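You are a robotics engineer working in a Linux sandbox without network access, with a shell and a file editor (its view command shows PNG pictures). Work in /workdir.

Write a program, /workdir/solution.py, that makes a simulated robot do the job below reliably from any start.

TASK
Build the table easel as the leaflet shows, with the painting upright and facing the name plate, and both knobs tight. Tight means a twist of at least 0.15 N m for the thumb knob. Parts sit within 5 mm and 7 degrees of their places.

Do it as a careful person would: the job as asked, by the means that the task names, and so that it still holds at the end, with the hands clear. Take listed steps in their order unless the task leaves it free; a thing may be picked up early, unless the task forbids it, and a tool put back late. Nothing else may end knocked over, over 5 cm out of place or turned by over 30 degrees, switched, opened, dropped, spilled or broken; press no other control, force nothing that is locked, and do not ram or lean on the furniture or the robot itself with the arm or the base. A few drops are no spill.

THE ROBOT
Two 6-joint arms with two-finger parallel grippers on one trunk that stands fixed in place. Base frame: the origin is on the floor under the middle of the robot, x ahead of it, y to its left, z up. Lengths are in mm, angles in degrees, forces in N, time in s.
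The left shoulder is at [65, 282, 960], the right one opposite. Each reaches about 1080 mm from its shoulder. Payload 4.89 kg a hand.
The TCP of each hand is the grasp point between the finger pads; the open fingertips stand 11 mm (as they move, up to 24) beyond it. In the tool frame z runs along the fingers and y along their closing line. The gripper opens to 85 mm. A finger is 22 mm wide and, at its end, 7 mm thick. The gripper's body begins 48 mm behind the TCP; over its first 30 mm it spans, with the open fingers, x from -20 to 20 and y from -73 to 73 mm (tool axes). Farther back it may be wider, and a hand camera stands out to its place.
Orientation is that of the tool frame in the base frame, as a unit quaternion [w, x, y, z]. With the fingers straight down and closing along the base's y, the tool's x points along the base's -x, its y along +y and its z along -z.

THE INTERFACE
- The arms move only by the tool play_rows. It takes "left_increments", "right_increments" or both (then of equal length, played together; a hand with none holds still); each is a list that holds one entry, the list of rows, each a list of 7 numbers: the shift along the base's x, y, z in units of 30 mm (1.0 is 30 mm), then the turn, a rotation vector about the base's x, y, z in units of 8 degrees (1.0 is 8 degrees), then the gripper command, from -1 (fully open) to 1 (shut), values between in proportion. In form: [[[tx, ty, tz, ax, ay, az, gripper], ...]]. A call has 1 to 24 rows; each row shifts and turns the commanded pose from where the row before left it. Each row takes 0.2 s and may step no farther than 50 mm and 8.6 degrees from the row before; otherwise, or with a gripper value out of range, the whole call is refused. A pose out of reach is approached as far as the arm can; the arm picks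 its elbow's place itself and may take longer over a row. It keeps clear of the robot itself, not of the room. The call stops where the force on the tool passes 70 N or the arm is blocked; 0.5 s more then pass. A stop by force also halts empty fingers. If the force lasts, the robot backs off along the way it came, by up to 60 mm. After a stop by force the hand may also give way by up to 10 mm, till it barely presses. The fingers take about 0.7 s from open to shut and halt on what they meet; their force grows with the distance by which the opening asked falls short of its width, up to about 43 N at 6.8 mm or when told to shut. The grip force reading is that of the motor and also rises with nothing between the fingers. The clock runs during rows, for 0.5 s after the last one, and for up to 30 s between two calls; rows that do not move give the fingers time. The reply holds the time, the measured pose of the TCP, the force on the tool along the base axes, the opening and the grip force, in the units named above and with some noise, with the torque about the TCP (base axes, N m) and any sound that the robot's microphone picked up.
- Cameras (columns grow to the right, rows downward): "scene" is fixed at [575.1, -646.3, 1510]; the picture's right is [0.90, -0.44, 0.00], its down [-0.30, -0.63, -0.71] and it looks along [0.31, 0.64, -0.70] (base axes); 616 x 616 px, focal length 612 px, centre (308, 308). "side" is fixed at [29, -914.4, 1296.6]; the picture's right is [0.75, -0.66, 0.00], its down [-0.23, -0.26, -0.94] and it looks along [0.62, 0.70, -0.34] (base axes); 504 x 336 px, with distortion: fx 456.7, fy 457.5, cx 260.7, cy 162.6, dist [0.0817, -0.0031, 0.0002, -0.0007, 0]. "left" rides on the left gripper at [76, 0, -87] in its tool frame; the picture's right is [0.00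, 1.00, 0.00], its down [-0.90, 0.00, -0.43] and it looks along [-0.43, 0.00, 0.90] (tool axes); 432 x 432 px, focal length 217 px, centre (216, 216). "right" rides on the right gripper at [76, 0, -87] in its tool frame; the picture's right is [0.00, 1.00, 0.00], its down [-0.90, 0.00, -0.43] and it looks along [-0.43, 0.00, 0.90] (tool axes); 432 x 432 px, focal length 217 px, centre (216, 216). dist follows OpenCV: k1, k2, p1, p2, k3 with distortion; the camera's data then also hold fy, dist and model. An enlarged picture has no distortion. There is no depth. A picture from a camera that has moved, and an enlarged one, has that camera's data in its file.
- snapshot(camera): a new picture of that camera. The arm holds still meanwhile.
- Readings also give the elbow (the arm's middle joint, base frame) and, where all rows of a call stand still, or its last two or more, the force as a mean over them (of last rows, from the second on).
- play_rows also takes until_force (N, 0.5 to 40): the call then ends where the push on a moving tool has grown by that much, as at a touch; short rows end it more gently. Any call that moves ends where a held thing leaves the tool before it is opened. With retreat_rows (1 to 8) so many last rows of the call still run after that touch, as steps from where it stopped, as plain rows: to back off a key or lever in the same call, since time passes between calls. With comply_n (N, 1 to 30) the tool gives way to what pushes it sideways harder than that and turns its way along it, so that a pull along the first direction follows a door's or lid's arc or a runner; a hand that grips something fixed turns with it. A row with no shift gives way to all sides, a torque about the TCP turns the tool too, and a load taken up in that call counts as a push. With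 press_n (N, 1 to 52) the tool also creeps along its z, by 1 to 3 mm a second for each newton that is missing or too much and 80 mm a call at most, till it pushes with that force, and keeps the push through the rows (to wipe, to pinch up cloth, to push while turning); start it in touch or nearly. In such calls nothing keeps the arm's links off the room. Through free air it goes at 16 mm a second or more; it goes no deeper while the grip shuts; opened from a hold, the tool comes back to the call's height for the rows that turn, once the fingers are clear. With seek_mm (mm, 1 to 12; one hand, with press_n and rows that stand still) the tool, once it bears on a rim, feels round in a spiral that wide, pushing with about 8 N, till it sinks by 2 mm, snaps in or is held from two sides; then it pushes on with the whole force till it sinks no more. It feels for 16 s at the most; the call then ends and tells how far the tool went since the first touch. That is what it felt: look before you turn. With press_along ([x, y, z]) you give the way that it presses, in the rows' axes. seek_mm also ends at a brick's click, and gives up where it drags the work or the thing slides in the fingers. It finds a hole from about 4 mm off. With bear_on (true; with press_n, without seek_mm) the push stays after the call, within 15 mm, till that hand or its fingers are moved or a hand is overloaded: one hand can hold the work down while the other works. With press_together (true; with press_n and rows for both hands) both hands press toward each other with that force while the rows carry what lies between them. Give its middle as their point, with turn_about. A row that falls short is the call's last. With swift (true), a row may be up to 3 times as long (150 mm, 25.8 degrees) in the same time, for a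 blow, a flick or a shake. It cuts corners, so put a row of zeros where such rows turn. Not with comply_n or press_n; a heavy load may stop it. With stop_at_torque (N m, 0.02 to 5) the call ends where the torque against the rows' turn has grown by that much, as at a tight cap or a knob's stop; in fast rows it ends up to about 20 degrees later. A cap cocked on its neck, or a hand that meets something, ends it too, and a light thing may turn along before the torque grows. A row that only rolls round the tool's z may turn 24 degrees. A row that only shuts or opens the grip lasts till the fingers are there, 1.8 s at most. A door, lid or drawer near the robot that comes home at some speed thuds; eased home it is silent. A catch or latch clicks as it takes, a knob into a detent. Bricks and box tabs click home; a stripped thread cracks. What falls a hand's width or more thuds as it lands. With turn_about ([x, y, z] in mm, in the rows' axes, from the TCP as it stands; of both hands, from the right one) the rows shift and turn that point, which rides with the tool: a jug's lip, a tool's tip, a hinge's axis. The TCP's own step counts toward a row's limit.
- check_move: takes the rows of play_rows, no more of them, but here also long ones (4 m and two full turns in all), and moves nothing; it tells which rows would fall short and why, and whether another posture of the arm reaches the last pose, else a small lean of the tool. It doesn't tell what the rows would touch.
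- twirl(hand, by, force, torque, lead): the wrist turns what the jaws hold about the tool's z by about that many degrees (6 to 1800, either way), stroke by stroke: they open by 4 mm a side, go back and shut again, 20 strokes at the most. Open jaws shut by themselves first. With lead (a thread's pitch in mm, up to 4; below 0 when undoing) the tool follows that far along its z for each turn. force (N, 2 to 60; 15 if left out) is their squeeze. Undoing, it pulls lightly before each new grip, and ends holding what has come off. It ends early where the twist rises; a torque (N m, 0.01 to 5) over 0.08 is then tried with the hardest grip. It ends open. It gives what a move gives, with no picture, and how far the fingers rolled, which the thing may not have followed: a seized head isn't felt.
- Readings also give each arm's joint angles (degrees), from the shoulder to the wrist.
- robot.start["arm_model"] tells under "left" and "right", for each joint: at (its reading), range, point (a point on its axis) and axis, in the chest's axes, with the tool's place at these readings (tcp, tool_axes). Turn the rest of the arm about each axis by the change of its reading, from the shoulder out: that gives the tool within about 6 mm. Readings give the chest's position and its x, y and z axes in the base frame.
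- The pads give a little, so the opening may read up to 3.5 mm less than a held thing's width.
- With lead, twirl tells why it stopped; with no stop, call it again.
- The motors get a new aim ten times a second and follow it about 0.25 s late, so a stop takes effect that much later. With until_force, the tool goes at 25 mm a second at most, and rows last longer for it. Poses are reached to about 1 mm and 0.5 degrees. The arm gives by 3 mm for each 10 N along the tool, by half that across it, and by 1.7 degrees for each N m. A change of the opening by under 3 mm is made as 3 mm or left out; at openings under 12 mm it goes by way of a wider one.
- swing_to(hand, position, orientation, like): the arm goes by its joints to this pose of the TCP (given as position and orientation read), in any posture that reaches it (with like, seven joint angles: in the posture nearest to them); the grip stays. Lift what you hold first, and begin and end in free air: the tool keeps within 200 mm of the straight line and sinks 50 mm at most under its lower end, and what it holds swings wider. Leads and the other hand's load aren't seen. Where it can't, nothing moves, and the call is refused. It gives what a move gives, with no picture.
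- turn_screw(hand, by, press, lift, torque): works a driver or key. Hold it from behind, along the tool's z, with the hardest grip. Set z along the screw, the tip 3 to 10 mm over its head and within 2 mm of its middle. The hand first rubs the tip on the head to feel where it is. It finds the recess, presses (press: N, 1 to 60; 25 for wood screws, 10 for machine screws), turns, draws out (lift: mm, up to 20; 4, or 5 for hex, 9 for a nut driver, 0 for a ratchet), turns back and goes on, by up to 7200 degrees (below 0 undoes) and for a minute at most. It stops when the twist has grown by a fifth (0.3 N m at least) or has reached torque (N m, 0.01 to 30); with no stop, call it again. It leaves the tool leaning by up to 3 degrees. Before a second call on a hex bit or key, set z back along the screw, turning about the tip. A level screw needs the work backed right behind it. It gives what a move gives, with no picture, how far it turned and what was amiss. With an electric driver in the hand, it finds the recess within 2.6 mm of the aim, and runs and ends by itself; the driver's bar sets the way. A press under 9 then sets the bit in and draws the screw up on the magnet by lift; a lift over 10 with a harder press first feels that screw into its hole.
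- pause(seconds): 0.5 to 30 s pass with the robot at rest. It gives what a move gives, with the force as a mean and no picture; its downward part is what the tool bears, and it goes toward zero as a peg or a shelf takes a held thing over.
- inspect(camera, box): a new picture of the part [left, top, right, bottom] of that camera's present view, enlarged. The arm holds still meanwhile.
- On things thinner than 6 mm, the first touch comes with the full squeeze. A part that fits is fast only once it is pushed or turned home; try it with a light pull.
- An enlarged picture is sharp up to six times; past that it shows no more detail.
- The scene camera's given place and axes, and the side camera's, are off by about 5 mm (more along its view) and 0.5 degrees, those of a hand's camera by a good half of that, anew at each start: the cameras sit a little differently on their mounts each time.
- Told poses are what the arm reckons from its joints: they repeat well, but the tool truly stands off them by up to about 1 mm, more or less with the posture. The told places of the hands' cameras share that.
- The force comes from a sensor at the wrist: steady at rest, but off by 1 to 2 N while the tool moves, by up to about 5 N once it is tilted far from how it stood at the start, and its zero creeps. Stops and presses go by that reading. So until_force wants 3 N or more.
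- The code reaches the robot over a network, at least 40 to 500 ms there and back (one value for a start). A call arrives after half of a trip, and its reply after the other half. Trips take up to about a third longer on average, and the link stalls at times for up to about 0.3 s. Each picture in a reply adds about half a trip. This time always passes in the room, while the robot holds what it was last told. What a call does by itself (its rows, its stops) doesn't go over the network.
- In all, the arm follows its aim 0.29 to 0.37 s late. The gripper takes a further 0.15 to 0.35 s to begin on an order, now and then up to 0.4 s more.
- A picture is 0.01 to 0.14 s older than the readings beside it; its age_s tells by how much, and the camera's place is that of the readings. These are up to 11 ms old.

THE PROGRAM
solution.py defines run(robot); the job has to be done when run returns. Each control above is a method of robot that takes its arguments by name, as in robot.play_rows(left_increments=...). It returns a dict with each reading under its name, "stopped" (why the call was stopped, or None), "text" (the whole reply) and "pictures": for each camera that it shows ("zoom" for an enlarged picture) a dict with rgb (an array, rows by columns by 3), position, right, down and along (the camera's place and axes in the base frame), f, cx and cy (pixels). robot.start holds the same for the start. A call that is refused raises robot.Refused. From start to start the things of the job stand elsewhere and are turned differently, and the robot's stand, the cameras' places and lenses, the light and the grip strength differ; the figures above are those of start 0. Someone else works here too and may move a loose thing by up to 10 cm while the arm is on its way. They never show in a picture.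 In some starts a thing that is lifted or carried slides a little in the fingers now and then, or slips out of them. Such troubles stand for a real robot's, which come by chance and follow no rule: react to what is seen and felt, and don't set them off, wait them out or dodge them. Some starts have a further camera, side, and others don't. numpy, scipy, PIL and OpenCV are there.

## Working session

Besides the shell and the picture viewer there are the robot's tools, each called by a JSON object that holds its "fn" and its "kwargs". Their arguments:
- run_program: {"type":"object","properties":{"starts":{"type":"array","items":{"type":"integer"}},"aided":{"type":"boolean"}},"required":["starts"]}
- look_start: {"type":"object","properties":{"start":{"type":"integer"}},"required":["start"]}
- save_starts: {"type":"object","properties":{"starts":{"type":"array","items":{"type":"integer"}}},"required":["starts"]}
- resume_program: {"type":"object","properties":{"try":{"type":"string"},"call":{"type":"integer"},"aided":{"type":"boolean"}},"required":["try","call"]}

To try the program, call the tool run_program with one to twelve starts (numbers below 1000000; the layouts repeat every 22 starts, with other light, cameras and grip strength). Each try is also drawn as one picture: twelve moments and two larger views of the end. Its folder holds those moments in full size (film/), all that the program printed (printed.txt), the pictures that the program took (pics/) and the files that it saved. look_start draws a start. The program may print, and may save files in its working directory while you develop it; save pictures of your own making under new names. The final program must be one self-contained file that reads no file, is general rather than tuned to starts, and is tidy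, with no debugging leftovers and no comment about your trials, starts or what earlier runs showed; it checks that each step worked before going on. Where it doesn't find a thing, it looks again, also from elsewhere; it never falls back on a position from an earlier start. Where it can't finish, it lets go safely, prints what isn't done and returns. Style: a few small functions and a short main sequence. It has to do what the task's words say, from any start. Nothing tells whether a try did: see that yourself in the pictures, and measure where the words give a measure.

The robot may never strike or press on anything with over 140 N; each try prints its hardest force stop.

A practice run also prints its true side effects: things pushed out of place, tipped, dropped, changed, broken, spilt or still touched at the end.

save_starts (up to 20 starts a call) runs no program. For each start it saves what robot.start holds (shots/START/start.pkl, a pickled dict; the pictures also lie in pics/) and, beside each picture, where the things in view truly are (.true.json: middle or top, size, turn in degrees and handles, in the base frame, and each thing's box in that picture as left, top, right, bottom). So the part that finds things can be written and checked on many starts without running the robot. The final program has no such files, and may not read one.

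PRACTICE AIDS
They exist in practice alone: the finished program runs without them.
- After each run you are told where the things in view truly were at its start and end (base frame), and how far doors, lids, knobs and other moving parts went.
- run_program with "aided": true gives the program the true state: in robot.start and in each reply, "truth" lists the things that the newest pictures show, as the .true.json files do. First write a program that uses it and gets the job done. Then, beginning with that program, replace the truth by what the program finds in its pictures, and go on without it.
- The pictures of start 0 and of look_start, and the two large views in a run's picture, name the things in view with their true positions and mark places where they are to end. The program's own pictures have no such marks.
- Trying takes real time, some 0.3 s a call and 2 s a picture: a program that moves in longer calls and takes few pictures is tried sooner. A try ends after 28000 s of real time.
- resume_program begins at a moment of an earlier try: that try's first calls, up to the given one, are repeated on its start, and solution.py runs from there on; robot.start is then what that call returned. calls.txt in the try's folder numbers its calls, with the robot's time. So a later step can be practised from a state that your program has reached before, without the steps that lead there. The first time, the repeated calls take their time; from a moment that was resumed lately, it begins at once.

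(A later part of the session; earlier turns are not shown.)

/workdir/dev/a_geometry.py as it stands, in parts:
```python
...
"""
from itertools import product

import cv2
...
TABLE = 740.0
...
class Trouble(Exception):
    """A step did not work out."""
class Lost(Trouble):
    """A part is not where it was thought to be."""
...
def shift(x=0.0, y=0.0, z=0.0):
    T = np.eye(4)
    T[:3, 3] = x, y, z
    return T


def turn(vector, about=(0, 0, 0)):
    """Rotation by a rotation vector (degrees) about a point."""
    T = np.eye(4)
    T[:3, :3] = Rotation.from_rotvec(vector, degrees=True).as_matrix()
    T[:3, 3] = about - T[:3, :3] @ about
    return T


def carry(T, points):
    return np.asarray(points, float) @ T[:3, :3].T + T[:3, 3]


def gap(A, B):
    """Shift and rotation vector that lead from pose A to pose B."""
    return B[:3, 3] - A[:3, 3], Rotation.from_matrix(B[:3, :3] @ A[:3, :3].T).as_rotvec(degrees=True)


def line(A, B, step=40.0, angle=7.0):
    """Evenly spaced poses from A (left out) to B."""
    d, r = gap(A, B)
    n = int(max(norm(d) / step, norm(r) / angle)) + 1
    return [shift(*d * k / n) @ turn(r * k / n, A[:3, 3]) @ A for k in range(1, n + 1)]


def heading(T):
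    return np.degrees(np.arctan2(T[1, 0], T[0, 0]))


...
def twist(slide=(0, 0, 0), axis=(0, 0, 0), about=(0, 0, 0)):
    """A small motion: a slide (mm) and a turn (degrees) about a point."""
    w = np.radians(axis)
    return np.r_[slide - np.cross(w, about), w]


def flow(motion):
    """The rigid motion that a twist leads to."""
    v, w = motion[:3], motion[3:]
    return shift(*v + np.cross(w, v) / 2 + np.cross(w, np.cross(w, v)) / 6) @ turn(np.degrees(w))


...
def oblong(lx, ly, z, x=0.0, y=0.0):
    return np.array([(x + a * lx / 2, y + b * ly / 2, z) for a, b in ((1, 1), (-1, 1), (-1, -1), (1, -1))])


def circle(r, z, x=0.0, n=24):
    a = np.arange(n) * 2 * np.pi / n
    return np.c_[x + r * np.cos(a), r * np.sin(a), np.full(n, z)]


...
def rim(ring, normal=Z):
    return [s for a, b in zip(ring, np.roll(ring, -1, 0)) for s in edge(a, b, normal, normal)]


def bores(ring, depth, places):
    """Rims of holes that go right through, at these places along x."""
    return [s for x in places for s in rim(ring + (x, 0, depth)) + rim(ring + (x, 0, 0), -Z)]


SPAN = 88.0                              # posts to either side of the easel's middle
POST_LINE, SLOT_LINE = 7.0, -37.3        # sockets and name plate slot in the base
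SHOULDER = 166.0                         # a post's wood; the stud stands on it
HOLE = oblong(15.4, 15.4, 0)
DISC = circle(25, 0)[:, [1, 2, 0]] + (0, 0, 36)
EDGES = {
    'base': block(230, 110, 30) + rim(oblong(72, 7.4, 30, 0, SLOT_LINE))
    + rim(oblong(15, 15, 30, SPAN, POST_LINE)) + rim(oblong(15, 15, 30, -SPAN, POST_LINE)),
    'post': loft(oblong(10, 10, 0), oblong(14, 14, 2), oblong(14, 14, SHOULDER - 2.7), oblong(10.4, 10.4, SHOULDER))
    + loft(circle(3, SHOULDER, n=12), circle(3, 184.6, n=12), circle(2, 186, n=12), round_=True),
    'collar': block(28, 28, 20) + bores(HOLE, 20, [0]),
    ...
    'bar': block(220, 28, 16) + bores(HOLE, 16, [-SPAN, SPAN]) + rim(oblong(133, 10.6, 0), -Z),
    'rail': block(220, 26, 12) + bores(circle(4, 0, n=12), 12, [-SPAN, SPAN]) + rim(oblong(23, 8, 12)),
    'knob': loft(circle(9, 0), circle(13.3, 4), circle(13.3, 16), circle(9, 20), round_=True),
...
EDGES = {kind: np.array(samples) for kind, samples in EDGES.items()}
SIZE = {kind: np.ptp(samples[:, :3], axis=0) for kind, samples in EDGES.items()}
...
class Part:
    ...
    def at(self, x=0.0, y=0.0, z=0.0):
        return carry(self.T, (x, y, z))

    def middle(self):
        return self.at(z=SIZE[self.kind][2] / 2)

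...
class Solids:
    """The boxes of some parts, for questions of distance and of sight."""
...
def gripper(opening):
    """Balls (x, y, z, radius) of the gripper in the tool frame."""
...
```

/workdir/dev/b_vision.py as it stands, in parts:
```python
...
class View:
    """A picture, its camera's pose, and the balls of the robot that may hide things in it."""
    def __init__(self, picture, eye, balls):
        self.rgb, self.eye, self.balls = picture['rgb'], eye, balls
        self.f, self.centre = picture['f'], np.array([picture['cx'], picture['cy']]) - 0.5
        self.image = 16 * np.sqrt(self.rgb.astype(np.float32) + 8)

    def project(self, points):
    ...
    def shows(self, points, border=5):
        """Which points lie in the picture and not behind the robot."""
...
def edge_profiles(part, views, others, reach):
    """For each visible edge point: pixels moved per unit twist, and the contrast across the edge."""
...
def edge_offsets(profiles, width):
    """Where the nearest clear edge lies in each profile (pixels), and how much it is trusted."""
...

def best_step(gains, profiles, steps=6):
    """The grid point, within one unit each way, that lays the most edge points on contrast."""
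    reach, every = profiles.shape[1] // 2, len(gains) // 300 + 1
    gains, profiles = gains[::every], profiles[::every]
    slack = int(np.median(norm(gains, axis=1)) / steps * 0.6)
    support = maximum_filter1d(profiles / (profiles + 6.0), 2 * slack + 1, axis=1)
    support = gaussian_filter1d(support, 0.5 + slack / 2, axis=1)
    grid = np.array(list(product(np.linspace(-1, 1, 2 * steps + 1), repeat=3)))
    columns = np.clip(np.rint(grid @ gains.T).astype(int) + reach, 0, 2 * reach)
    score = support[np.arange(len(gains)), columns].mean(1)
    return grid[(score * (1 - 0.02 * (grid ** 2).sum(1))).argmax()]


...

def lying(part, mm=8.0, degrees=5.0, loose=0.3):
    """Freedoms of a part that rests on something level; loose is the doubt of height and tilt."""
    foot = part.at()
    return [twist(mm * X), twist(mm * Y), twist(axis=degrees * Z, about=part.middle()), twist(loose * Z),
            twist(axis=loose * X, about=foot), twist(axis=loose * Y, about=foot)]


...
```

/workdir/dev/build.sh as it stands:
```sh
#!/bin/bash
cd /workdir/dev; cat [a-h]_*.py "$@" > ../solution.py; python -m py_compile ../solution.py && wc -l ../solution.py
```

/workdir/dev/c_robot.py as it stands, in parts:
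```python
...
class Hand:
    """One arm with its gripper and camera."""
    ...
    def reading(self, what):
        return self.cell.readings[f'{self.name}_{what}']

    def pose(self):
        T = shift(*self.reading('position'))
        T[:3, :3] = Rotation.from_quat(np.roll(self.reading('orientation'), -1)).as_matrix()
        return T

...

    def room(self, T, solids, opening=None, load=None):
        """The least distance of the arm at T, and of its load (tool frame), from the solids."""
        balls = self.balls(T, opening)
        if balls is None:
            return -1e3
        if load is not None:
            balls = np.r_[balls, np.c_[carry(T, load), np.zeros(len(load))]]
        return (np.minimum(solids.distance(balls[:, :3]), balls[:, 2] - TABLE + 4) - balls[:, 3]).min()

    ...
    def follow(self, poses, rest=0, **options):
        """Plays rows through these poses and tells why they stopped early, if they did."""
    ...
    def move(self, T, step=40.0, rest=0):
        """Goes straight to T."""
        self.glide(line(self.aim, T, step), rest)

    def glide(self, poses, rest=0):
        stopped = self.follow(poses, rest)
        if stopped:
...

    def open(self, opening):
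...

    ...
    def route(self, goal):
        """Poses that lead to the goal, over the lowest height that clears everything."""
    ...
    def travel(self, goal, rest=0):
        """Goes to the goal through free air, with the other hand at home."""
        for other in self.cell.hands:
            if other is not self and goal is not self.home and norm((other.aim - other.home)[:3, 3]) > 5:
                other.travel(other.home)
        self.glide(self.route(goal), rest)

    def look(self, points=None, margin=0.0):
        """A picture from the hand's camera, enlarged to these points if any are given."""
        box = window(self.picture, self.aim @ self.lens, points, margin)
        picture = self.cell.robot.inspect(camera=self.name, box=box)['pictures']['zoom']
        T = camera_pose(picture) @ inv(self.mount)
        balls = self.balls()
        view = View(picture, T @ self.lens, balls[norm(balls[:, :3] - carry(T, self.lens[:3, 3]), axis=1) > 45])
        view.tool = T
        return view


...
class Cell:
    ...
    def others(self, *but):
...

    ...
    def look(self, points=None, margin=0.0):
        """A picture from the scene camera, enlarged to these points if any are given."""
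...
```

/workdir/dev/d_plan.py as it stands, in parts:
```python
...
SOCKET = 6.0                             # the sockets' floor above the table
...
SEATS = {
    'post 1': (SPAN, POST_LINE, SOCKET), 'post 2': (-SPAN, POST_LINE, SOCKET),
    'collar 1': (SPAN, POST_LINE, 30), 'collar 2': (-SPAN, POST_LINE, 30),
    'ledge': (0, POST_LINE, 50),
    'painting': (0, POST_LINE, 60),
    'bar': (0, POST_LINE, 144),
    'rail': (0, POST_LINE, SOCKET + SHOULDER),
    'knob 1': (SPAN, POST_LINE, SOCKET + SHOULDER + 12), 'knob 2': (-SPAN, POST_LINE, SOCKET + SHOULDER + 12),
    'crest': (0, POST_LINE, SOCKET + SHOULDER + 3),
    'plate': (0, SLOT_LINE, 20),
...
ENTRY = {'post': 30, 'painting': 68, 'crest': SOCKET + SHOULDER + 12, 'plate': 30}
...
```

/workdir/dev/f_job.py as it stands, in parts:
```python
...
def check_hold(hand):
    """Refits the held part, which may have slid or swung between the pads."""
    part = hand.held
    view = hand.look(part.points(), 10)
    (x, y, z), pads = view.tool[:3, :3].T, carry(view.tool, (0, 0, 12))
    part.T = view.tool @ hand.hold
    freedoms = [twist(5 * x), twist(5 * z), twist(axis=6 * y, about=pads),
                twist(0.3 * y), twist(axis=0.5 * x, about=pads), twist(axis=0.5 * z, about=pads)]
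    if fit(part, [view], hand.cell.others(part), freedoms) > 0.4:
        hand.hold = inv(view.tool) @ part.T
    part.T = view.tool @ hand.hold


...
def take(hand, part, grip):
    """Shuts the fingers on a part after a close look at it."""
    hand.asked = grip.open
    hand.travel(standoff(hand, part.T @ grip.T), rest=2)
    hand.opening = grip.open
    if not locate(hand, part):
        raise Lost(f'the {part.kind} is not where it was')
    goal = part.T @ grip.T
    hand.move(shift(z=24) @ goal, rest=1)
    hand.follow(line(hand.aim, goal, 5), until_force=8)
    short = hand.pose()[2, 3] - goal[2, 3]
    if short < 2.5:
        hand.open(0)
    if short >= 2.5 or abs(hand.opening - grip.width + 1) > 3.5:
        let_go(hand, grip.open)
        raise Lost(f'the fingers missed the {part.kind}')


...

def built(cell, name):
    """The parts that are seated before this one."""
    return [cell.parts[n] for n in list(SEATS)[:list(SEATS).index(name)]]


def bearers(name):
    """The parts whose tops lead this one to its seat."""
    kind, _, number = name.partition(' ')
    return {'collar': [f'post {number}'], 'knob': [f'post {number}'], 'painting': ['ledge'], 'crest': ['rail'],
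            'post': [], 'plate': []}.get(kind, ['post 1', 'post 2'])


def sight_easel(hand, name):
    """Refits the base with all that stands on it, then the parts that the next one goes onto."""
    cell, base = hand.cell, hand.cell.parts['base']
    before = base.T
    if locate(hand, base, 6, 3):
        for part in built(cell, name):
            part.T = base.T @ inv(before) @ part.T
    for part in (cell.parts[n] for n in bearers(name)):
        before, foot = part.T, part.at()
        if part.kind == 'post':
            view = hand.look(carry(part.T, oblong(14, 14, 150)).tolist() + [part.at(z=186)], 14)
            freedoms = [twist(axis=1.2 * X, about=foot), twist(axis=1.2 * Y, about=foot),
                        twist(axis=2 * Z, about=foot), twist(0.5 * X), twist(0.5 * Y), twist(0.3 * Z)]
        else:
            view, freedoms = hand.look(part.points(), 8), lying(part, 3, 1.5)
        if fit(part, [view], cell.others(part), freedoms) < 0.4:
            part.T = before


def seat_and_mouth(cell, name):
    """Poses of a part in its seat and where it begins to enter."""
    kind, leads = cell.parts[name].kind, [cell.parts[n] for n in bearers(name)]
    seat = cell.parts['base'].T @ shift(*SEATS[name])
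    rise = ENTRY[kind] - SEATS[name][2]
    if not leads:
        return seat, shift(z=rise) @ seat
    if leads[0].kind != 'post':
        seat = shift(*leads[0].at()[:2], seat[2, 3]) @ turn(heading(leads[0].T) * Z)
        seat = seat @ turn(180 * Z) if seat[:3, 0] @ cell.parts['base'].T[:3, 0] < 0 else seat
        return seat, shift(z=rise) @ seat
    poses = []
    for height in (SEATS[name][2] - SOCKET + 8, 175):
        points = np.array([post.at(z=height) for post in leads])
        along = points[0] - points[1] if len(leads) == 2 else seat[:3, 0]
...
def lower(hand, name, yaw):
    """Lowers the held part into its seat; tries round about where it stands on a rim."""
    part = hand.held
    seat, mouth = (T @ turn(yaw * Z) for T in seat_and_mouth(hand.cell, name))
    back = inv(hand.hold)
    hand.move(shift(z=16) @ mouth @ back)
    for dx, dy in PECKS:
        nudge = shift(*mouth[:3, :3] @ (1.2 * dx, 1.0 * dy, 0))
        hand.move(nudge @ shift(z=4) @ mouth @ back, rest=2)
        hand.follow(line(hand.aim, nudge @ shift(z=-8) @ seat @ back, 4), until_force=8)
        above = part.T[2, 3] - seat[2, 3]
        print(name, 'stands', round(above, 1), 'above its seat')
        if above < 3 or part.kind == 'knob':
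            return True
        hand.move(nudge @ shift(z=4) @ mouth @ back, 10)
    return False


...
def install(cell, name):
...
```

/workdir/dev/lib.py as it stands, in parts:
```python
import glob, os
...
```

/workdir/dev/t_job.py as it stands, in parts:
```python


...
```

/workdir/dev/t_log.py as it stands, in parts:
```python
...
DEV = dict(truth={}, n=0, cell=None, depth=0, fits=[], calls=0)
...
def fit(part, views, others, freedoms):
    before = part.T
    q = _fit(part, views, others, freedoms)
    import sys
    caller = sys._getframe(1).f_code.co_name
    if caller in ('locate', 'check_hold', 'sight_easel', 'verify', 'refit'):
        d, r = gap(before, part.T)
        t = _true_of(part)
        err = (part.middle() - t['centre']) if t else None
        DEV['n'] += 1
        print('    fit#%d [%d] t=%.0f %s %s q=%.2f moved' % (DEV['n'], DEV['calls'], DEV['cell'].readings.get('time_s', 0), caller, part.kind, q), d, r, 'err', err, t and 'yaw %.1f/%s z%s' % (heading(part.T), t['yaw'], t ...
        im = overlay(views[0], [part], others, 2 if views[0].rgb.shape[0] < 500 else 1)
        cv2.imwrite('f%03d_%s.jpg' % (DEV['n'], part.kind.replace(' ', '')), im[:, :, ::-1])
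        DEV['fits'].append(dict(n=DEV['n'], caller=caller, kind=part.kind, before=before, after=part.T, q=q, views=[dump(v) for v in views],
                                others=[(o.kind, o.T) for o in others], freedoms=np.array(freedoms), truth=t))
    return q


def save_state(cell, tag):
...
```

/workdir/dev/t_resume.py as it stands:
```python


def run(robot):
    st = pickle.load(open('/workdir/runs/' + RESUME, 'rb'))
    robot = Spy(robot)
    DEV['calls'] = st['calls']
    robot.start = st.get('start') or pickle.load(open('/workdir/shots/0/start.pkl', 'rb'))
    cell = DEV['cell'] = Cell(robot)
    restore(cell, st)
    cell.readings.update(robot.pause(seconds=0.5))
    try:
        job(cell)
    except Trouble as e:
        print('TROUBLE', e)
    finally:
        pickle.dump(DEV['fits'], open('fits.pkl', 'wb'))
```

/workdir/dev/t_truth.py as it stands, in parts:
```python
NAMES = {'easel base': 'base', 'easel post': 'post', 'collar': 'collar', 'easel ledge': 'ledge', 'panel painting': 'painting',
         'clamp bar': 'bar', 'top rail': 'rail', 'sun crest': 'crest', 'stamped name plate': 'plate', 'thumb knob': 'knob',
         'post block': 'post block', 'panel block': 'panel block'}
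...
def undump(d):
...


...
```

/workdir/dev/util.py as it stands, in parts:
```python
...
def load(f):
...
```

View /tmp/m.png

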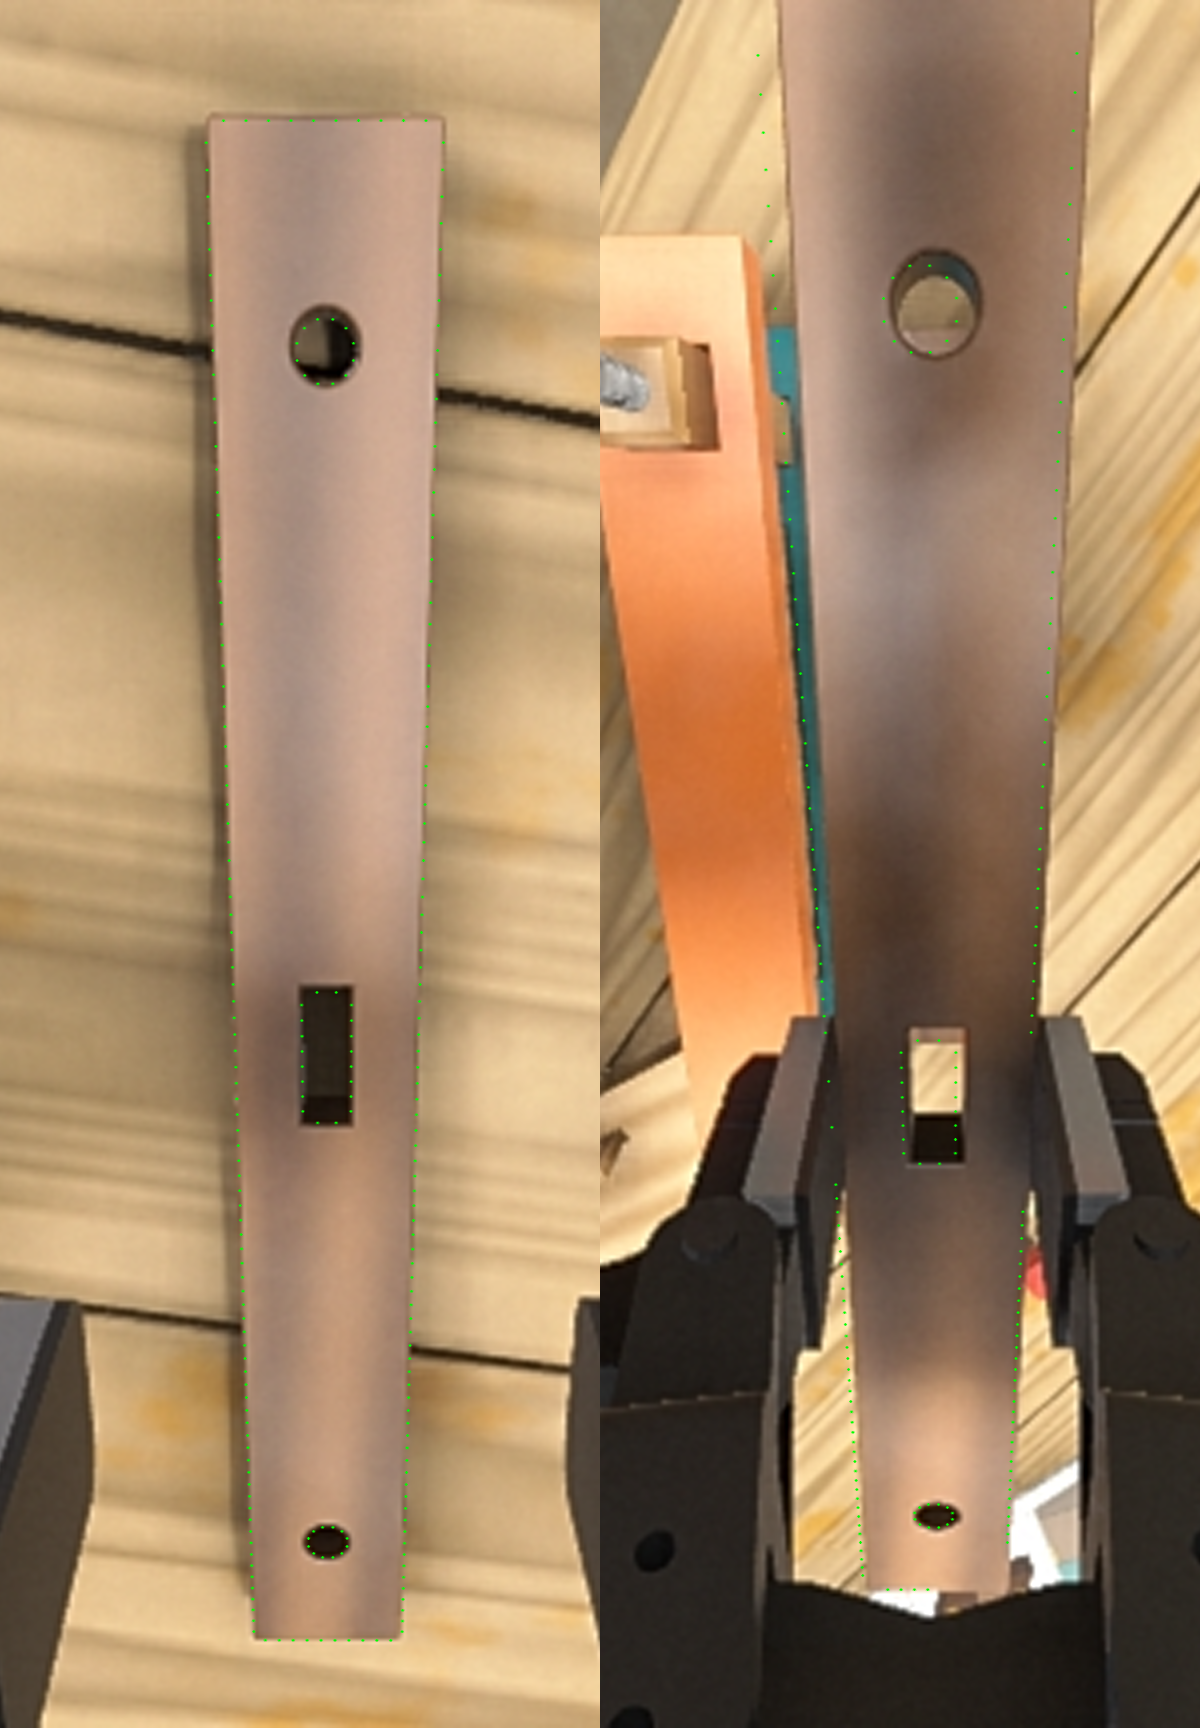

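```bash
cd /workdir/dev; python - <<'EOF'
s=open('a_geometry.py').read()
s=s.replace("bores(circle(4, 0, n=12), 12, [-SPAN, SPAN]) + rim(oblong(23, 8, 12))","bores(circle(4, 0, n=16), 12, [-SPAN, SPAN]) + bores(MORTISE, 12, [0])")
s=s.replace("HOLE = oblong(15.4, 15.4, 0)","HOLE, MORTISE = oblong(15.4, 15.4, 0), oblong(21.4, 7.4, 0)")
s=s.replace("from itertools import product\n","from functools import cached_property\nfrom itertools import product\n")
open('a_geometry.py','w').write(s)
s=open('b_vision.py').read()
s=s.replace('''        self.image = 16 * np.sqrt(self.rgb.astype(np.float32) + 8)
''','''
    @cached_property
    def image(self):
        return 16 * np.sqrt(self.rgb.astype(np.float32) + 8)
''')
a=s.index('def best_step'); b=s.index('def lying')
s=s[:a]+'''def best_step(gains, profiles):
    """The grid point, within one unit of each freedom, that lays the most edge points on contrast."""
    reach, every = profiles.shape[1] // 2, len(gains) // 300 + 1
    gains, profiles = gains[::every], profiles[::every]
    spans, pitch = np.percentile(np.abs(gains), 90, axis=0), 1.5
    while np.prod(2 * (spans // pitch) + 1) > 9000:
        pitch *= 1.1
    slack = int(pitch * 0.5)
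    support = maximum_filter1d(profiles / (profiles + 6.0), 2 * slack + 1, axis=1)
    support = gaussian_filter1d(support, 0.5 + slack / 2, axis=1)
    axes = [np.arange(-n, n + 1) / max(n, 1) for n in spans // pitch]
    grid = np.stack(np.meshgrid(*axes), -1).reshape(-1, len(axes))
    columns = np.clip(np.rint(grid @ gains.T).astype(int) + reach, 0, 2 * reach)
    score = support[np.arange(len(gains)), columns].mean(1)
    return grid[(score * (1 - 0.02 * (grid ** 2).sum(1))).argmax()]


def fit(part, views, others, freedoms):
    """Moves a part onto its edges in the views; gives the share of them that was found.

    freedoms are twists, each as large as its doubt.
    """
    freedoms, moved = np.array(freedoms), np.zeros(len(freedoms))
    start = part.T
    for scale in (1.0, 0.3):
        gains, _ = edge_profiles(part, views, others, 1)
        if len(gains) < 8:
            return 0.0
        reach = int(min(150, np.abs(gains @ freedoms.T).sum(1).max() * scale)) + 4
        gains, profiles = edge_profiles(part, views, others, reach)
        moved += scale * best_step(gains @ freedoms.T * scale, profiles)
        part.T = flow(moved @ freedoms) @ start
    for width in (4.0, 3.0, 2.0, 2.0, 1.5):
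        gains, profiles = edge_profiles(part, views, others, 9)
        offsets, trust = edge_offsets(profiles, width)
        gains = gains @ freedoms.T
        weighted = gains.T * trust / 4.0
        moved += np.linalg.solve(weighted @ gains + np.eye(len(moved)), weighted @ offsets - moved)
        part.T = flow(moved @ freedoms) @ start
    return float(np.mean((trust > 0.12) & (np.abs(offsets) < 1.2))) if len(trust) >= 8 else 0.0


'''+s[b:]
open('b_vision.py','w').write(s)
s=open('d_plan.py').read()
s=s.replace("'painting': (0, POST_LINE, 60)","'painting': (0, POST_LINE, 56)").replace("'bar': (0, POST_LINE, 144)","'bar': (0, POST_LINE, 137)")
s=s.replace("'crest': (0, POST_LINE, SOCKET + SHOULDER + 3)","'crest': (0, POST_LINE, SOCKET + SHOULDER + 3)")
open('d_plan.py','w').write(s)
EOF
cat > o_refit.py <<'EOF'
from lib import *
import sys
for run in sys.argv[1:]:
  for f in pickle.load(open(f'../runs/{run}/fits.pkl','rb')):
    p=Part(f['kind'],f['before']); V=[undump(v) for v in f['views']]; O=[Part(*o) for o in f['others']]
    fr=f['freedoms'].copy()
    if f['caller']=='check_hold': fr[3]*=1.5/norm(fr[3][:3])
    t=time.time(); q=fit(p,V,O,fr); t=time.time()-t
    print(f['n'],f['caller'],f['kind'],'q %.2f->%.2f'%(f['q'],q),'t %.2f'%t,'moved',*gap(f['before'],p.T),'err',p.middle()-f['truth']['centre'] if f['truth'] else None)
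EOF
python o_refit.py 008_start0 009_start0
```

```text
1 locate ledge q 0.99->0.99 t 0.12 moved [-0.7   0.11  0.09] [-0.25 -0.04 -0.61] err [-0.7   0.15  0.09]
2 check_hold ledge q 0.98->0.98 t 0.07 moved [0.2  0.19 0.56] [ 0.25 -0.01 -0.18] err [-0.76  0.98  0.48]
3 locate base q 0.99->0.99 t 0.06 moved [-1.63  0.56  0.06] [-0.05 -0.01  0.02] err [-0.7   0.03 -0.59]
4 locate base q 0.95->0.95 t 0.10 moved [-0.52  0.59  0.03] [-0.09 -0.06  0.03] err [-0.53 -0.39  0.03]
5 locate post q 0.74->0.92 t 0.07 moved [0.03 0.2  0.07] [-0.04  0.07  0.03] err [0.15 0.27 0.07]
6 check_hold post q 0.81->0.91 t 0.06 moved [0.18 0.01 1.03] [-0.32 -0.17 -0.02] err [-0.73  0.78  0.62]
7 locate base q 0.85->0.85 t 0.06 moved [ 0.17 -0.32 -0.13] [-0.06 -0.1  -0.22] err [-0.39 -0.69 -0.1 ]
8 locate post q 0.78->0.91 t 0.05 moved [-0.51 -0.47  0.01] [-0.1   0.13 -0.  ] err [-1.02  0.1   0.97]
9 locate post q 0.69->0.94 t 0.06 moved [-0.26 -0.15  0.07] [-0.03  0.08 -0.04] err [-0.14 -0.1   0.07]
10 check_hold post q 0.78->0.89 t 0.05 moved [-0.06  0.41  1.2 ] [-0.35 -0.24  0.05] err [-1.04 -0.07  1.42]
11 locate base q 0.93->0.92 t 0.06 moved [-0.27  0.57 -0.19] [ 0.01 -0.04  0.05] err [-1.03 -0.36 -0.23]
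12 locate post q 0.79->0.95 t 0.04 moved [ 0.   -0.34  0.07] [0.04 0.18 0.13] err [-0.74 -0.18  0.8 ]
13 locate collar q 0.91->0.92 t 0.03 moved [ 0.17 -0.09 -0.03] [ 0.   -0.06 -0.34] err [ 0.16 -0.09 -0.03]
14 check_hold collar q 0.67->0.67 t 0.03 moved [ 1.38 -1.65 -0.02] [-0.64 -0.4   0.15] err [ 0.54 -2.37 -0.87]
15 locate base q 0.87->0.89 t 0.08 moved [ 0.74 -0.4  -0.28] [-0.09 -0.04 -0.06] err [-0.3  -0.72 -0.51]
16 sight_easel post q 0.51->0.91 t 0.04 moved [0.22 0.12 0.06] [-0.1   0.01 -0.53] err [-0.99  0.29  0.54]
17 locate collar q 0.86->0.86 t 0.02 moved [-1.58  1.1   0.01] [-0.02 -0.03 -0.2 ] err [-0.32 -0.31 -0.43]
1 locate collar q 0.86->0.86 t 0.04 moved [-0.46 -0.59 -0.01] [-0.04 -0.07 -0.53] err [-0.47 -0.59 -0.01]
2 check_hold collar q 0.81->0.81 t 0.03 moved [ 1.22 -0.27  0.55] [-0.07 -0.36 -0.12] err [ 0.96 -0.35 -0.15]
3 locate collar q 0.94->0.94 t 0.03 moved [ 0.07  2.18 -0.11] [-0.05 -0.09 -0.88] err [ 0.05  0.18 -0.11]
4 check_hold collar q 0.65->0.70 t 0.03 moved [1.18 1.27 0.55] [ 0.5  -0.59 -0.03] err [ 1.03  2.07 -0.26]
5 locate base q 0.97->0.97 t 0.07 moved [-0.7   2.2   0.09] [ 0.23  0.16 -0.29] err [-1.24  1.31 -0.33]
6 sight_easel post q 0.56->0.81 t 0.03 moved [-0.01 -0.14  0.08] [ 0.18 -0.19  0.5 ] err [-0.34  0.58  0.42]
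7 locate collar q 0.96->0.96 t 0.02 moved [-1.62 -0.61  0.09] [ 0.03 -0.08 -0.25] err [ 0.59  0.52 -0.82]
8 locate ledge q 1.00->1.00 t 0.08 moved [-0.09 -0.97  0.05] [ 0.22 -0.   -0.16] err [-0.09 -0.01  0.05]
9 check_hold ledge q 0.98->0.98 t 0.06 moved [-0.86  1.66 -3.39] [-2.05 -1.48 -0.09] err [-0.61  0.97  0.34]
10 locate base q 0.91->0.90 t 0.04 moved [ 0.4  -0.58  0.03] [-0.04 -0.01 -0.36] err [-0.84  0.73 -0.3 ]
11 sight_easel post q 0.75->0.91 t 0.06 moved [-0.15 -0.24  0.03] [-1.21 -0.81  0.17] err [0.16 1.21 1.05]
12 sight_easel post q 0.47->0.53 t 0.02 moved [-0.02 -0.   -0.  ] [ 0.03 -0.14  0.02] err [-0.69 -1.06  0.48]
13 locate ledge q 1.00->1.00 t 0.06 moved [-1.16 -0.08 -0.06] [-0.13 -0.07 -0.04] err [-0.94  0.15  0.53]
14 locate painting q 0.96->0.97 t 0.06 moved [ 1.07 -0.31 -0.05] [-0.12 -0.19  0.35] err [ 0.92 -0.22 -0.05]
15 check_hold painting q 0.95->0.98 t 0.03 moved [0.64 0.57 0.28] [-0.33 -0.02 -0.01] err [ 1.56 -0.08  0.5 ]
16 locate base q 0.88->0.88 t 0.04 moved [ 1.93 -1.34  0.03] [-0.14 -0.07  0.69] err [ 0.94 -0.41 -0.26]
17 sight_easel ledge q 0.97->0.97 t 0.03 moved [ 0.54  0.67 -0.04] [-0.01 -0.03 -0.49] err [ 1.5  -0.47  0.52]
18 locate painting q 1.00->1.00 t 0.03 moved [-0.62  1.    0.03] [-0.06  0.18  0.22] err [ 2.04 -0.09  0.3 ]
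19 locate bar q 1.00->1.00 t 0.06 moved [-0.03 -0.61  0.12] [ 0.21 -0.05  0.14] err [-0.04 -0.63  0.12]
20 check_hold bar q 0.93->0.94 t 0.04 moved [-0.97  1.75  0.2 ] [0.08 0.06 0.03] err [-0.76  0.73  1.03]
21 locate base q 0.93->0.93 t 0.03 moved [-2.6   1.27  0.04] [-0.07 -0.01 -0.22] err [-1.66  0.88 -0.22]
22 sight_easel post q 0.76->0.91 t 0.05 moved [ 0.6  -0.08  0.12] [-0.12  0.18 -0.65] err [-0.24  0.15  0.88]
23 sight_easel post q 0.00->0.00 t 0.00 moved [0. 0. 0.] [0. 0. 0.] err [-1.49 -0.51  0.89]
24 locate bar q 0.91->0.93 t 0.04 moved [ 0.26  0.11 -0.01] [-0.02 -0.01  0.06] err [-0.81  0.26  0.7 ]
25 locate rail q 0.93->0.96 t 0.07 moved [ 0.33 -0.05  0.02] [ 0.02 -0.15 -0.18] err [ 0.31 -0.05  0.02]
26 check_hold rail q 0.74->0.93 t 0.04 moved [0.46 1.25 0.37] [-0.17 -0.13 -0.21] err [ 1.72  0.25 -0.19]
27 locate base q 0.00->0.00 t 0.00 moved [0. 0. 0.] [0. 0. 0.] err [-1.66  0.88 -0.22]
28 sight_easel post q 0.51->0.64 t 0.04 moved [ 0.23 -0.34  0.02] [-0.13  0.64  0.28] err [1.04 0.02 0.88]
29 sight_easel post q 0.00->0.00 t 0.00 moved [0. 0. 0.] [0. 0. 0.] err [-1.49 -0.51  0.89]
```

```bash
cd /workdir/dev; python - <<'EOF'
s=open('f_job.py').read()
s=s.replace('''                twist(0.3 * y), twist(axis=0.5 * x, about=pads), twist(axis=0.5 * z, about=pads)]''','''                twist(2 * y), twist(axis=0.4 * x, about=pads), twist(axis=0.4 * z, about=pads)]''')
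a=s.index('def built'); b=s.index('PECKS =')
s=s[:a]+'''def bearers(name):
    """The parts that lead this one to its seat, with points that mark where it enters them."""
    kind, _, number = name.partition(' ')
    if kind in ('post', 'plate'):
        return {'base': oblong(*SIZE[kind][:2], 30, *SEATS[name][:2])}
    if kind in ('painting', 'crest'):
        return {'ledge': oblong(133, 10, 18)} if kind == 'painting' else {'rail': MORTISE + 12 * Z}
    top = np.r_[oblong(10, 10, SHOULDER), [186.5 * Z]]
    return {f'post {n}': top for n in number or '12'}


def vantage(hand, near, marks):
    """The free pose, close to this one, from which the hand's camera sees the most of these points."""
    cell, part = hand.cell, hand.held
    solids, load = cell.solids(but=[part]), carry(hand.hold, EDGES[part.kind][::4, :3])
    aside = near[:3, 1]
    ahead = np.cross(aside, Z)
    best = (-1e9, near)
    for x, y, z, lean in product((0, 40, 80, 120), (25, -25, 45, -45, 70, -70), (0, 40, 90), (0, 20)):
        T = shift(*x * ahead + y * aside + z * Z) @ near @ turn(-lean * Y)
        cost = (norm((T - near)[:3, 3]) + 3 * lean + norm((T - hand.aim)[:3, 3]) / 10) / 400
        if 1 - cost > best[0] and hand.room(T, solids, load=load) > 8:
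            view = View(hand.picture, T @ hand.lens, hand.occluders(T))
            hidden = Solids([*cell.others(part), Part(part.kind, T @ hand.hold)]).hide
            seen = [view.shows(marks + d, 25) & ~hidden(view.eye[:3, 3], marks + d) for d in (3 * aside, -3 * aside)]
            best = max(best, (np.mean(seen) - cost, T), key=lambda option: option[0])
    return best[1]


def sight_bearer(hand, part, marks):
    """Refits the part of the easel that the next one goes onto."""
    if part.kind == 'post':
        top = part.at(z=175)
        part.T = shift(*top[:2], TABLE + SOCKET) @ turn(heading(part.T) * Z)
        freedoms = [twist(5 * X), twist(5 * Y), twist(axis=3 * Z, about=top), twist(0.7 * Z),
                    twist(axis=0.5 * X, about=top), twist(axis=0.5 * Y, about=top)]
        views = [hand.look(marks, 18)]
    else:
        freedoms, views = lying(part, 6, 3), [hand.look(part.points(), 8), hand.look(marks, 25)]
    if fit(part, views, hand.cell.others(part), freedoms) < 0.45:
        raise Lost(f'the {part.kind} is not where it was')


def seat_and_mouth(cell, name):
    """Poses of a part in its seat and where it begins to enter."""
    base, leads = cell.parts['base'].T, [cell.parts[n] for n in bearers(name)]
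    seat, lead = base @ shift(*SEATS[name]), leads[0]
    entry = TABLE + ENTRY[cell.parts[name].kind]
    if lead.kind == 'base':
        return seat, shift(z=entry - seat[2, 3]) @ seat
    poses = []
    for height in (seat[2, 3], entry):
        points = np.array([part.at(z=height - part.T[2, 3]) for part in leads])
        along = points[0] - points[1] if len(leads) == 2 else lead.T[:3, 0]
        off = (np.degrees(np.arctan2(along[1], along[0])) - heading(base) + 45) % 90 - 45
        poses.append(shift(*points.mean(0)[:2], height) @ turn((heading(base) + off) * Z))
    return poses


def hover(hand, name, yaw):
    """Brings the held part beside its place, so that the camera sees both, and refits them."""
    cell = hand.cell
    near = shift(z=22) @ seat_and_mouth(cell, name)[1] @ turn(yaw * Z) @ inv(hand.hold)
    for bearer, marks in bearers(name).items():
        marks = carry(cell.parts[bearer].T, marks)
        hand.travel(vantage(hand, near, marks), rest=2)
        sight_bearer(hand, cell.parts[bearer], marks)
    check_hold(hand)


'''+s[b:]
s=s.replace("    hand.move(shift(z=16) @ mouth @ back)\n","    hand.travel(shift(z=16) @ mouth @ back)\n")
open('f_job.py','w').write(s)
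s=open('c_robot.py').read()
s=s.replace('''        balls = self.balls()
        view = View(picture, T @ self.lens, balls[norm(balls[:, :3] - carry(T, self.lens[:3, 3]), axis=1) > 45])
''','''        view = View(picture, T @ self.lens, self.occluders(T))
''')
s=s.replace('''    def room(self''','''    def occluders(self, T):
        """The gripper's balls that stand before its own camera."""
        balls = gripper(self.opening)
        balls = balls[norm(balls[:, :3] - self.lens[:3, 3], axis=1) > 45]
        return np.c_[carry(T, balls[:, :3]), balls[:, 3]]

    def room(self''')
open('c_robot.py','w').write(s)
s=open('t_log.py').read()
s=s.replace("'sight_easel'","'sight_bearer'")
open('t_log.py','w').write(s)
EOF
cat > t_x.py <<'EOF'

RESUME = '009_start0/state_bar.pkl'
def job(cell):
    for name in list(SEATS)[7:]:
        install(cell, name)
        save_state(cell, name)
EOF
./build.sh t_truth.py t_log.py t_resume.py t_x.py
```

```text
1174 ../solution.py
```

{"fn": "resume_program", "kwargs": {"try": "009_start0", "call": 179, "aided": true}}

```text
start 0: the program ran to its end; ended at 323 s after 8 calls; force stops 0; side effects: none; picture: runs/010_start0/film.png
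truly, at the start (base frame, mm): easel base middle [882.0, 116.0, 755.0], turned 172.0 degrees; easel post middle [880.0, 378.0, 839.0], turned -78.0 degrees; collar middle [870.0, 474.0, 750.0], turned -88.0 degrees; easel post middle [903.0, 271.0, 839.0], turned -78.0 degrees; collar middle [1027.0, 270.0, 750.0], turned 158.0 degrees; easel ledge middle [695.0, 127.0, 749.0], turned -77.0 degrees; panel painting middle [789.0, -150.0, 791.0], turned -114.0 degrees; clamp bar middle [676.0, 407.0, 748.0], turned 75.0 degrees; top rail middle [805.0, -345.0, 746.0], turned 9.0 degrees; sun crest middle [892.0, 325.0, 787.0], turned -78.0 degrees; stamped name plate middle [725.0, -122.0, 765.0], turned -114.0 degrees; thumb knob middle [937.0, -51.0, 750.0], turned -79.0 degrees; thumb knob middle [633.0, -197.0, 750.0], turned -1.0 degrees; post block middle [892.0, 325.0, 753.0], turned -78.0 degrees; panel block middle [757.0, -136.0, 749.0], turned -114.0 degrees
truly, at the end (base frame, mm): easel base middle [720.0, 101.0, 755.0], turned 126.0 degrees; easel post middle [661.0, 169.0, 839.0], turned -144.0 degrees; collar middle [662.0, 169.0, 780.0], turned -144.0 degrees; easel post middle [766.0, 27.0, 839.0], turned -144.0 degrees; collar middle [766.0, 26.0, 780.0], turned -144.0 degrees; easel ledge middle [713.0, 98.0, 799.0], turned 126.0 degrees; panel painting middle [713.0, 99.0, 841.0], turned 126.0 degrees; clamp bar middle [713.0, 98.0, 885.0], turned -54.0 degrees; top rail middle [805.0, -345.0, 746.0], turned 9.0 degrees; sun crest middle [892.0, 325.0, 787.0], turned -78.0 degrees; stamped name plate middle [725.0, -122.0, 765.0], turned -114.0 degrees; thumb knob middle [937.0, -51.0, 750.0], turned -79.0 degrees; thumb knob middle [633.0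, -197.0, 750.0], turned -1.0 degrees; panel block middle [757.0, -136.0, 749.0], turned -114.0 degrees; leaflet middle [1127.0, -203.0, 873.0], turned -97.0 degrees
rail right lean 0 yaw 180
    fit#1 [183] t=318 locate rail q=0.92 moved [ 0.73  0.14 -0.01] [ 0.02 -0.12 -0.22] err [ 0.71  0.13 -0.01] yaw 8.8/9.0 z[740.0, 752.0]
TROUBLE the fingers missed the rail
```

```bash
cd /workdir/runs/010_start0; tail -10 calls.txt; cat printed.txt; tail -42 ../009_start0/calls.txt | head -12
```

```text
178 310.3 s play_rows
179 310.4 s inspect
180 311.7 s pause
181 314.6 s play_rows
182 318.0 s play_rows
183 318.0 s inspect
184 319.5 s play_rows
185 321.2 s play_rows
186 322.1 s play_rows
187 323.1 s play_rows
rail right lean 0 yaw 180
    fit#1 [183] t=318 locate rail q=0.92 moved [ 0.73  0.14 -0.01] [ 0.02 -0.12 -0.22] err [ 0.71  0.13 -0.01] yaw 8.8/9.0 z[740.0, 752.0]
TROUBLE the fingers missed the rail
178 310.7 s play_rows
179 310.8 s inspect
180 313.9 s play_rows
181 317.2 s play_rows
182 317.3 s inspect
183 318.6 s play_rows
184 320.3 s play_rows
185 322.5 s play_rows
186 324.0 s play_rows
187 328.7 s play_rows
188 328.8 s inspect
189 328.9 s inspect
```

```bash
cd /workdir/dev; cat >> t_log.py <<'EOF'


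_follow = Hand.follow


def _logged_follow(self, poses, rest=0, **options):
    r = _follow(self, poses, rest, **options)
    d, w = gap(self.aim, self.pose())
    if (norm(d) > 1.2 or norm(w) > 0.4) and (rest or options) or norm(d) > 6:
        print('      [%d] off aim' % DEV['calls'], d, w, 'rest', rest, options, 'F', self.reading('force'))
    return r


Hand.follow = _logged_follow
EOF
python - <<'EOF'
s=open('f_job.py').read()
s=s.replace("hand.follow(line(hand.aim, goal, 5), until_force=8)","hand.follow(line(hand.aim, goal, 5), rest=1, until_force=8)")
open('f_job.py','w').write(s)
EOF
./build.sh t_truth.py t_log.py t_resume.py t_x.py
```

```text
1188 ../solution.py
```

{"fn": "resume_program", "kwargs": {"try": "009_start0", "call": 179, "aided": true}}

```text
start 0: the program ran to its end; ended at 323 s after 8 calls; force stops 0; side effects: none; picture: runs/011_start0/film.png
truly, at the start (base frame, mm): easel base middle [882.0, 116.0, 755.0], turned 172.0 degrees; easel post middle [880.0, 378.0, 839.0], turned -78.0 degrees; collar middle [870.0, 474.0, 750.0], turned -88.0 degrees; easel post middle [903.0, 271.0, 839.0], turned -78.0 degrees; collar middle [1027.0, 270.0, 750.0], turned 158.0 degrees; easel ledge middle [695.0, 127.0, 749.0], turned -77.0 degrees; panel painting middle [789.0, -150.0, 791.0], turned -114.0 degrees; clamp bar middle [676.0, 407.0, 748.0], turned 75.0 degrees; top rail middle [805.0, -345.0, 746.0], turned 9.0 degrees; sun crest middle [892.0, 325.0, 787.0], turned -78.0 degrees; stamped name plate middle [725.0, -122.0, 765.0], turned -114.0 degrees; thumb knob middle [937.0, -51.0, 750.0], turned -79.0 degrees; thumb knob middle [633.0, -197.0, 750.0], turned -1.0 degrees; post block middle [892.0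, 325.0, 753.0], turned -78.0 degrees; panel block middle [757.0, -136.0, 749.0], turned -114.0 degrees
truly, at the end (base frame, mm): easel base middle [720.0, 101.0, 755.0], turned 126.0 degrees; easel post middle [661.0, 169.0, 839.0], turned -144.0 degrees; collar middle [662.0, 169.0, 780.0], turned -144.0 degrees; easel post middle [766.0, 27.0, 839.0], turned -144.0 degrees; collar middle [766.0, 26.0, 780.0], turned -144.0 degrees; easel ledge middle [713.0, 98.0, 799.0], turned 126.0 degrees; panel painting middle [713.0, 99.0, 841.0], turned 126.0 degrees; clamp bar middle [713.0, 98.0, 885.0], turned -54.0 degrees; top rail middle [805.0, -345.0, 746.0], turned 9.0 degrees; sun crest middle [892.0, 325.0, 787.0], turned -78.0 degrees; stamped name plate middle [725.0, -122.0, 765.0], turned -114.0 degrees; thumb knob middle [937.0, -51.0, 750.0], turned -79.0 degrees; thumb knob middle [633.0, -197.0, 750.0], turned -1.0 degrees; panel block middle [757.0, -136.0, 749.0], turned -114.0 degrees; leaflet middle [1127.0, -203.0, 873.0], turned -97.0 degrees
rail right lean 0 yaw 180
      [182] off aim [0.4  0.4  6.36] [-0.1  -0.24 -0.05] rest 2 {} F [-0.3, 0.0, 0.3]
    fit#1 [183] t=318 locate rail q=0.96 moved [0.46 0.01 0.02] [ 0.02 -0.11 -0.18] err [0.45 0.01 0.02] yaw 8.8/9.0 z[740.0, 752.0]
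      [184] off aim [0.59 0.2  6.24] [-0.11 -0.12  0.13] rest 1 {} F [-0.1, 0.1, 0.6]
      [185] off aim [0.39 0.1  6.14] [-0.11 -0.12  0.13] rest 1 {'until_force': 8} F [-0.4, -0.1, 0.8]
      [186] off aim [0.39 0.1  6.34] [-0.11 -0.12  0.13] rest 0 {} F [-0.5, -0.1, 0.6]
      [187] off aim [0.29 0.2  6.24] [-0.11 -0.12  0.13] rest 0 {} F [-0.1, -0.1, 0.4]
TROUBLE the fingers missed the rail
```

```bash
cd /workdir/dev; python - <<'EOF'
s=open('c_robot.py').read()
s=s.replace('''        self.glide(self.route(goal), rest)
''','''        self.glide(self.route(goal), rest)
        d, r = gap(self.aim, self.pose())
        if rest and (norm(d) > 1.5 or norm(r) > 0.6):
            self.aim = self.pose()
            self.move(goal, rest=rest)
''')
open('c_robot.py','w').write(s)
EOF
./build.sh t_truth.py t_log.py t_resume.py t_x.py
```

```text
1192 ../solution.py
```

{"fn": "resume_program", "kwargs": {"try": "009_start0", "call": 179, "aided": true}}

```text
start 0: the program ran to its end; ended at 328 s after 10 calls; force stops 0; side effects: none; picture: runs/012_start0/film.png
truly, at the start (base frame, mm): easel base middle [882.0, 116.0, 755.0], turned 172.0 degrees; easel post middle [880.0, 378.0, 839.0], turned -78.0 degrees; collar middle [870.0, 474.0, 750.0], turned -88.0 degrees; easel post middle [903.0, 271.0, 839.0], turned -78.0 degrees; collar middle [1027.0, 270.0, 750.0], turned 158.0 degrees; easel ledge middle [695.0, 127.0, 749.0], turned -77.0 degrees; panel painting middle [789.0, -150.0, 791.0], turned -114.0 degrees; clamp bar middle [676.0, 407.0, 748.0], turned 75.0 degrees; top rail middle [805.0, -345.0, 746.0], turned 9.0 degrees; sun crest middle [892.0, 325.0, 787.0], turned -78.0 degrees; stamped name plate middle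 [725.0, -122.0, 765.0], turned -114.0 degrees; thumb knob middle [937.0, -51.0, 750.0], turned -79.0 degrees; thumb knob middle [633.0, -197.0, 750.0], turned -1.0 degrees; post block middle [892.0, 325.0, 753.0], turned -78.0 degrees; panel block middle [757.0, -136.0, 749.0], turned -114.0 degrees
truly, at the end (base frame, mm): easel base middle [720.0, 101.0, 755.0], turned 126.0 degrees; easel post middle [661.0, 169.0, 839.0], turned -144.0 degrees; collar middle [662.0, 169.0, 780.0], turned -144.0 degrees; easel post middle [766.0, 27.0, 839.0], turned -144.0 degrees; collar middle [766.0, 26.0, 780.0], turned -144.0 degrees; easel ledge middle [713.0, 98.0, 799.0], turned 126.0 degrees; panel painting middle [713.0, 99.0, 841.0], turned 126.0 degrees; clamp bar middle [713.0, 98.0, 885.0], turned -54.0 degrees; top rail middle [802.0, -300.0, 746.0], turned 4.0 degrees; sun crest middle [892.0, 325.0, 787.0], turned -78.0 degrees; stamped name plate middle [725.0, -122.0, 765.0], turned -114.0 degrees; thumb knob middle [937.0, -51.0, 750.0], turned -79.0 degrees; thumb knob middle [633.0, -197.0, 750.0], turned -1.0 degrees; panel block middle [757.0, -136.0, 749.0], turned -114.0 degrees; leaflet middle [1127.0, -203.0, 873.0], turned -97.0 degrees
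rail right lean 0 yaw 180
      [182] off aim [ 0.9  -0.1   5.86] [-0.11 -0.01 -0.05] rest 2 {} F [0.0, -0.2, 0.1]
    fit#1 [184] t=319 locate rail q=0.96 moved [ 0.38 -0.12 -0.01] [ 0.01 -0.09 -0.19] err [ 0.37 -0.12 -0.01] yaw 8.8/9.0 z[740.0, 752.0]
      [189] stop: stopped in row 6 (right hand): the held thing left the tool; the comma F [0.1, 0.0, 0.5] M [0.02, -0.01, -0.01] op 0.0
      [189] heard: ['heard: thud']
TROUBLE the rail slipped out of the fingers
```

```bash
cd /workdir/dev; cat >> t_log.py <<'EOF'


def refind(cell, name):
    part = cell.parts[name]
    for hand in cell.hands:
        hand.held = None
        hand.open(60)
        hand.travel(hand.home)
    DEV['n'] += 1
    cv2.imwrite('f%03d_lost.jpg' % DEV['n'], cell.look().rgb[:, :, ::-1])
    seated = [cell.parts[n] for n in list(SEATS)[:list(SEATS).index(name)]] if name in SEATS else []
    cands = [t for t in DEV['truth'].values() if NAMES.get(t['name']) == part.kind]
    twins = [p for p in cell.others(part) if p.kind == part.kind]
    t = max(cands, key=lambda t: min([norm(p.middle() - t['centre']) for p in twins], default=0))
    print('REFIND', name, t)
    part.T = shift(*t['centre'][:2], t['foot_top_z'][0]) @ turn(t['yaw'] * Z)
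    if abs(t['foot_top_z'][1] - t['foot_top_z'][0] - SIZE[part.kind][2]) > 2.5:
        raise Trouble('not upright')


def try_install(cell, name):
    for _ in range(3):
        try:
            return install(cell, name)
        except Lost as e:
            print('LOST', e)
            refind(cell, name)
EOF
sed -i 's/        install(cell, name)/        try_install(cell, name)/' t_x.py; sed -i 's/            install(cell, name)/            try_install(cell, name)/' t_job.py
./build.sh t_truth.py t_log.py t_resume.py t_x.py
```

```text
1219 ../solution.py
```

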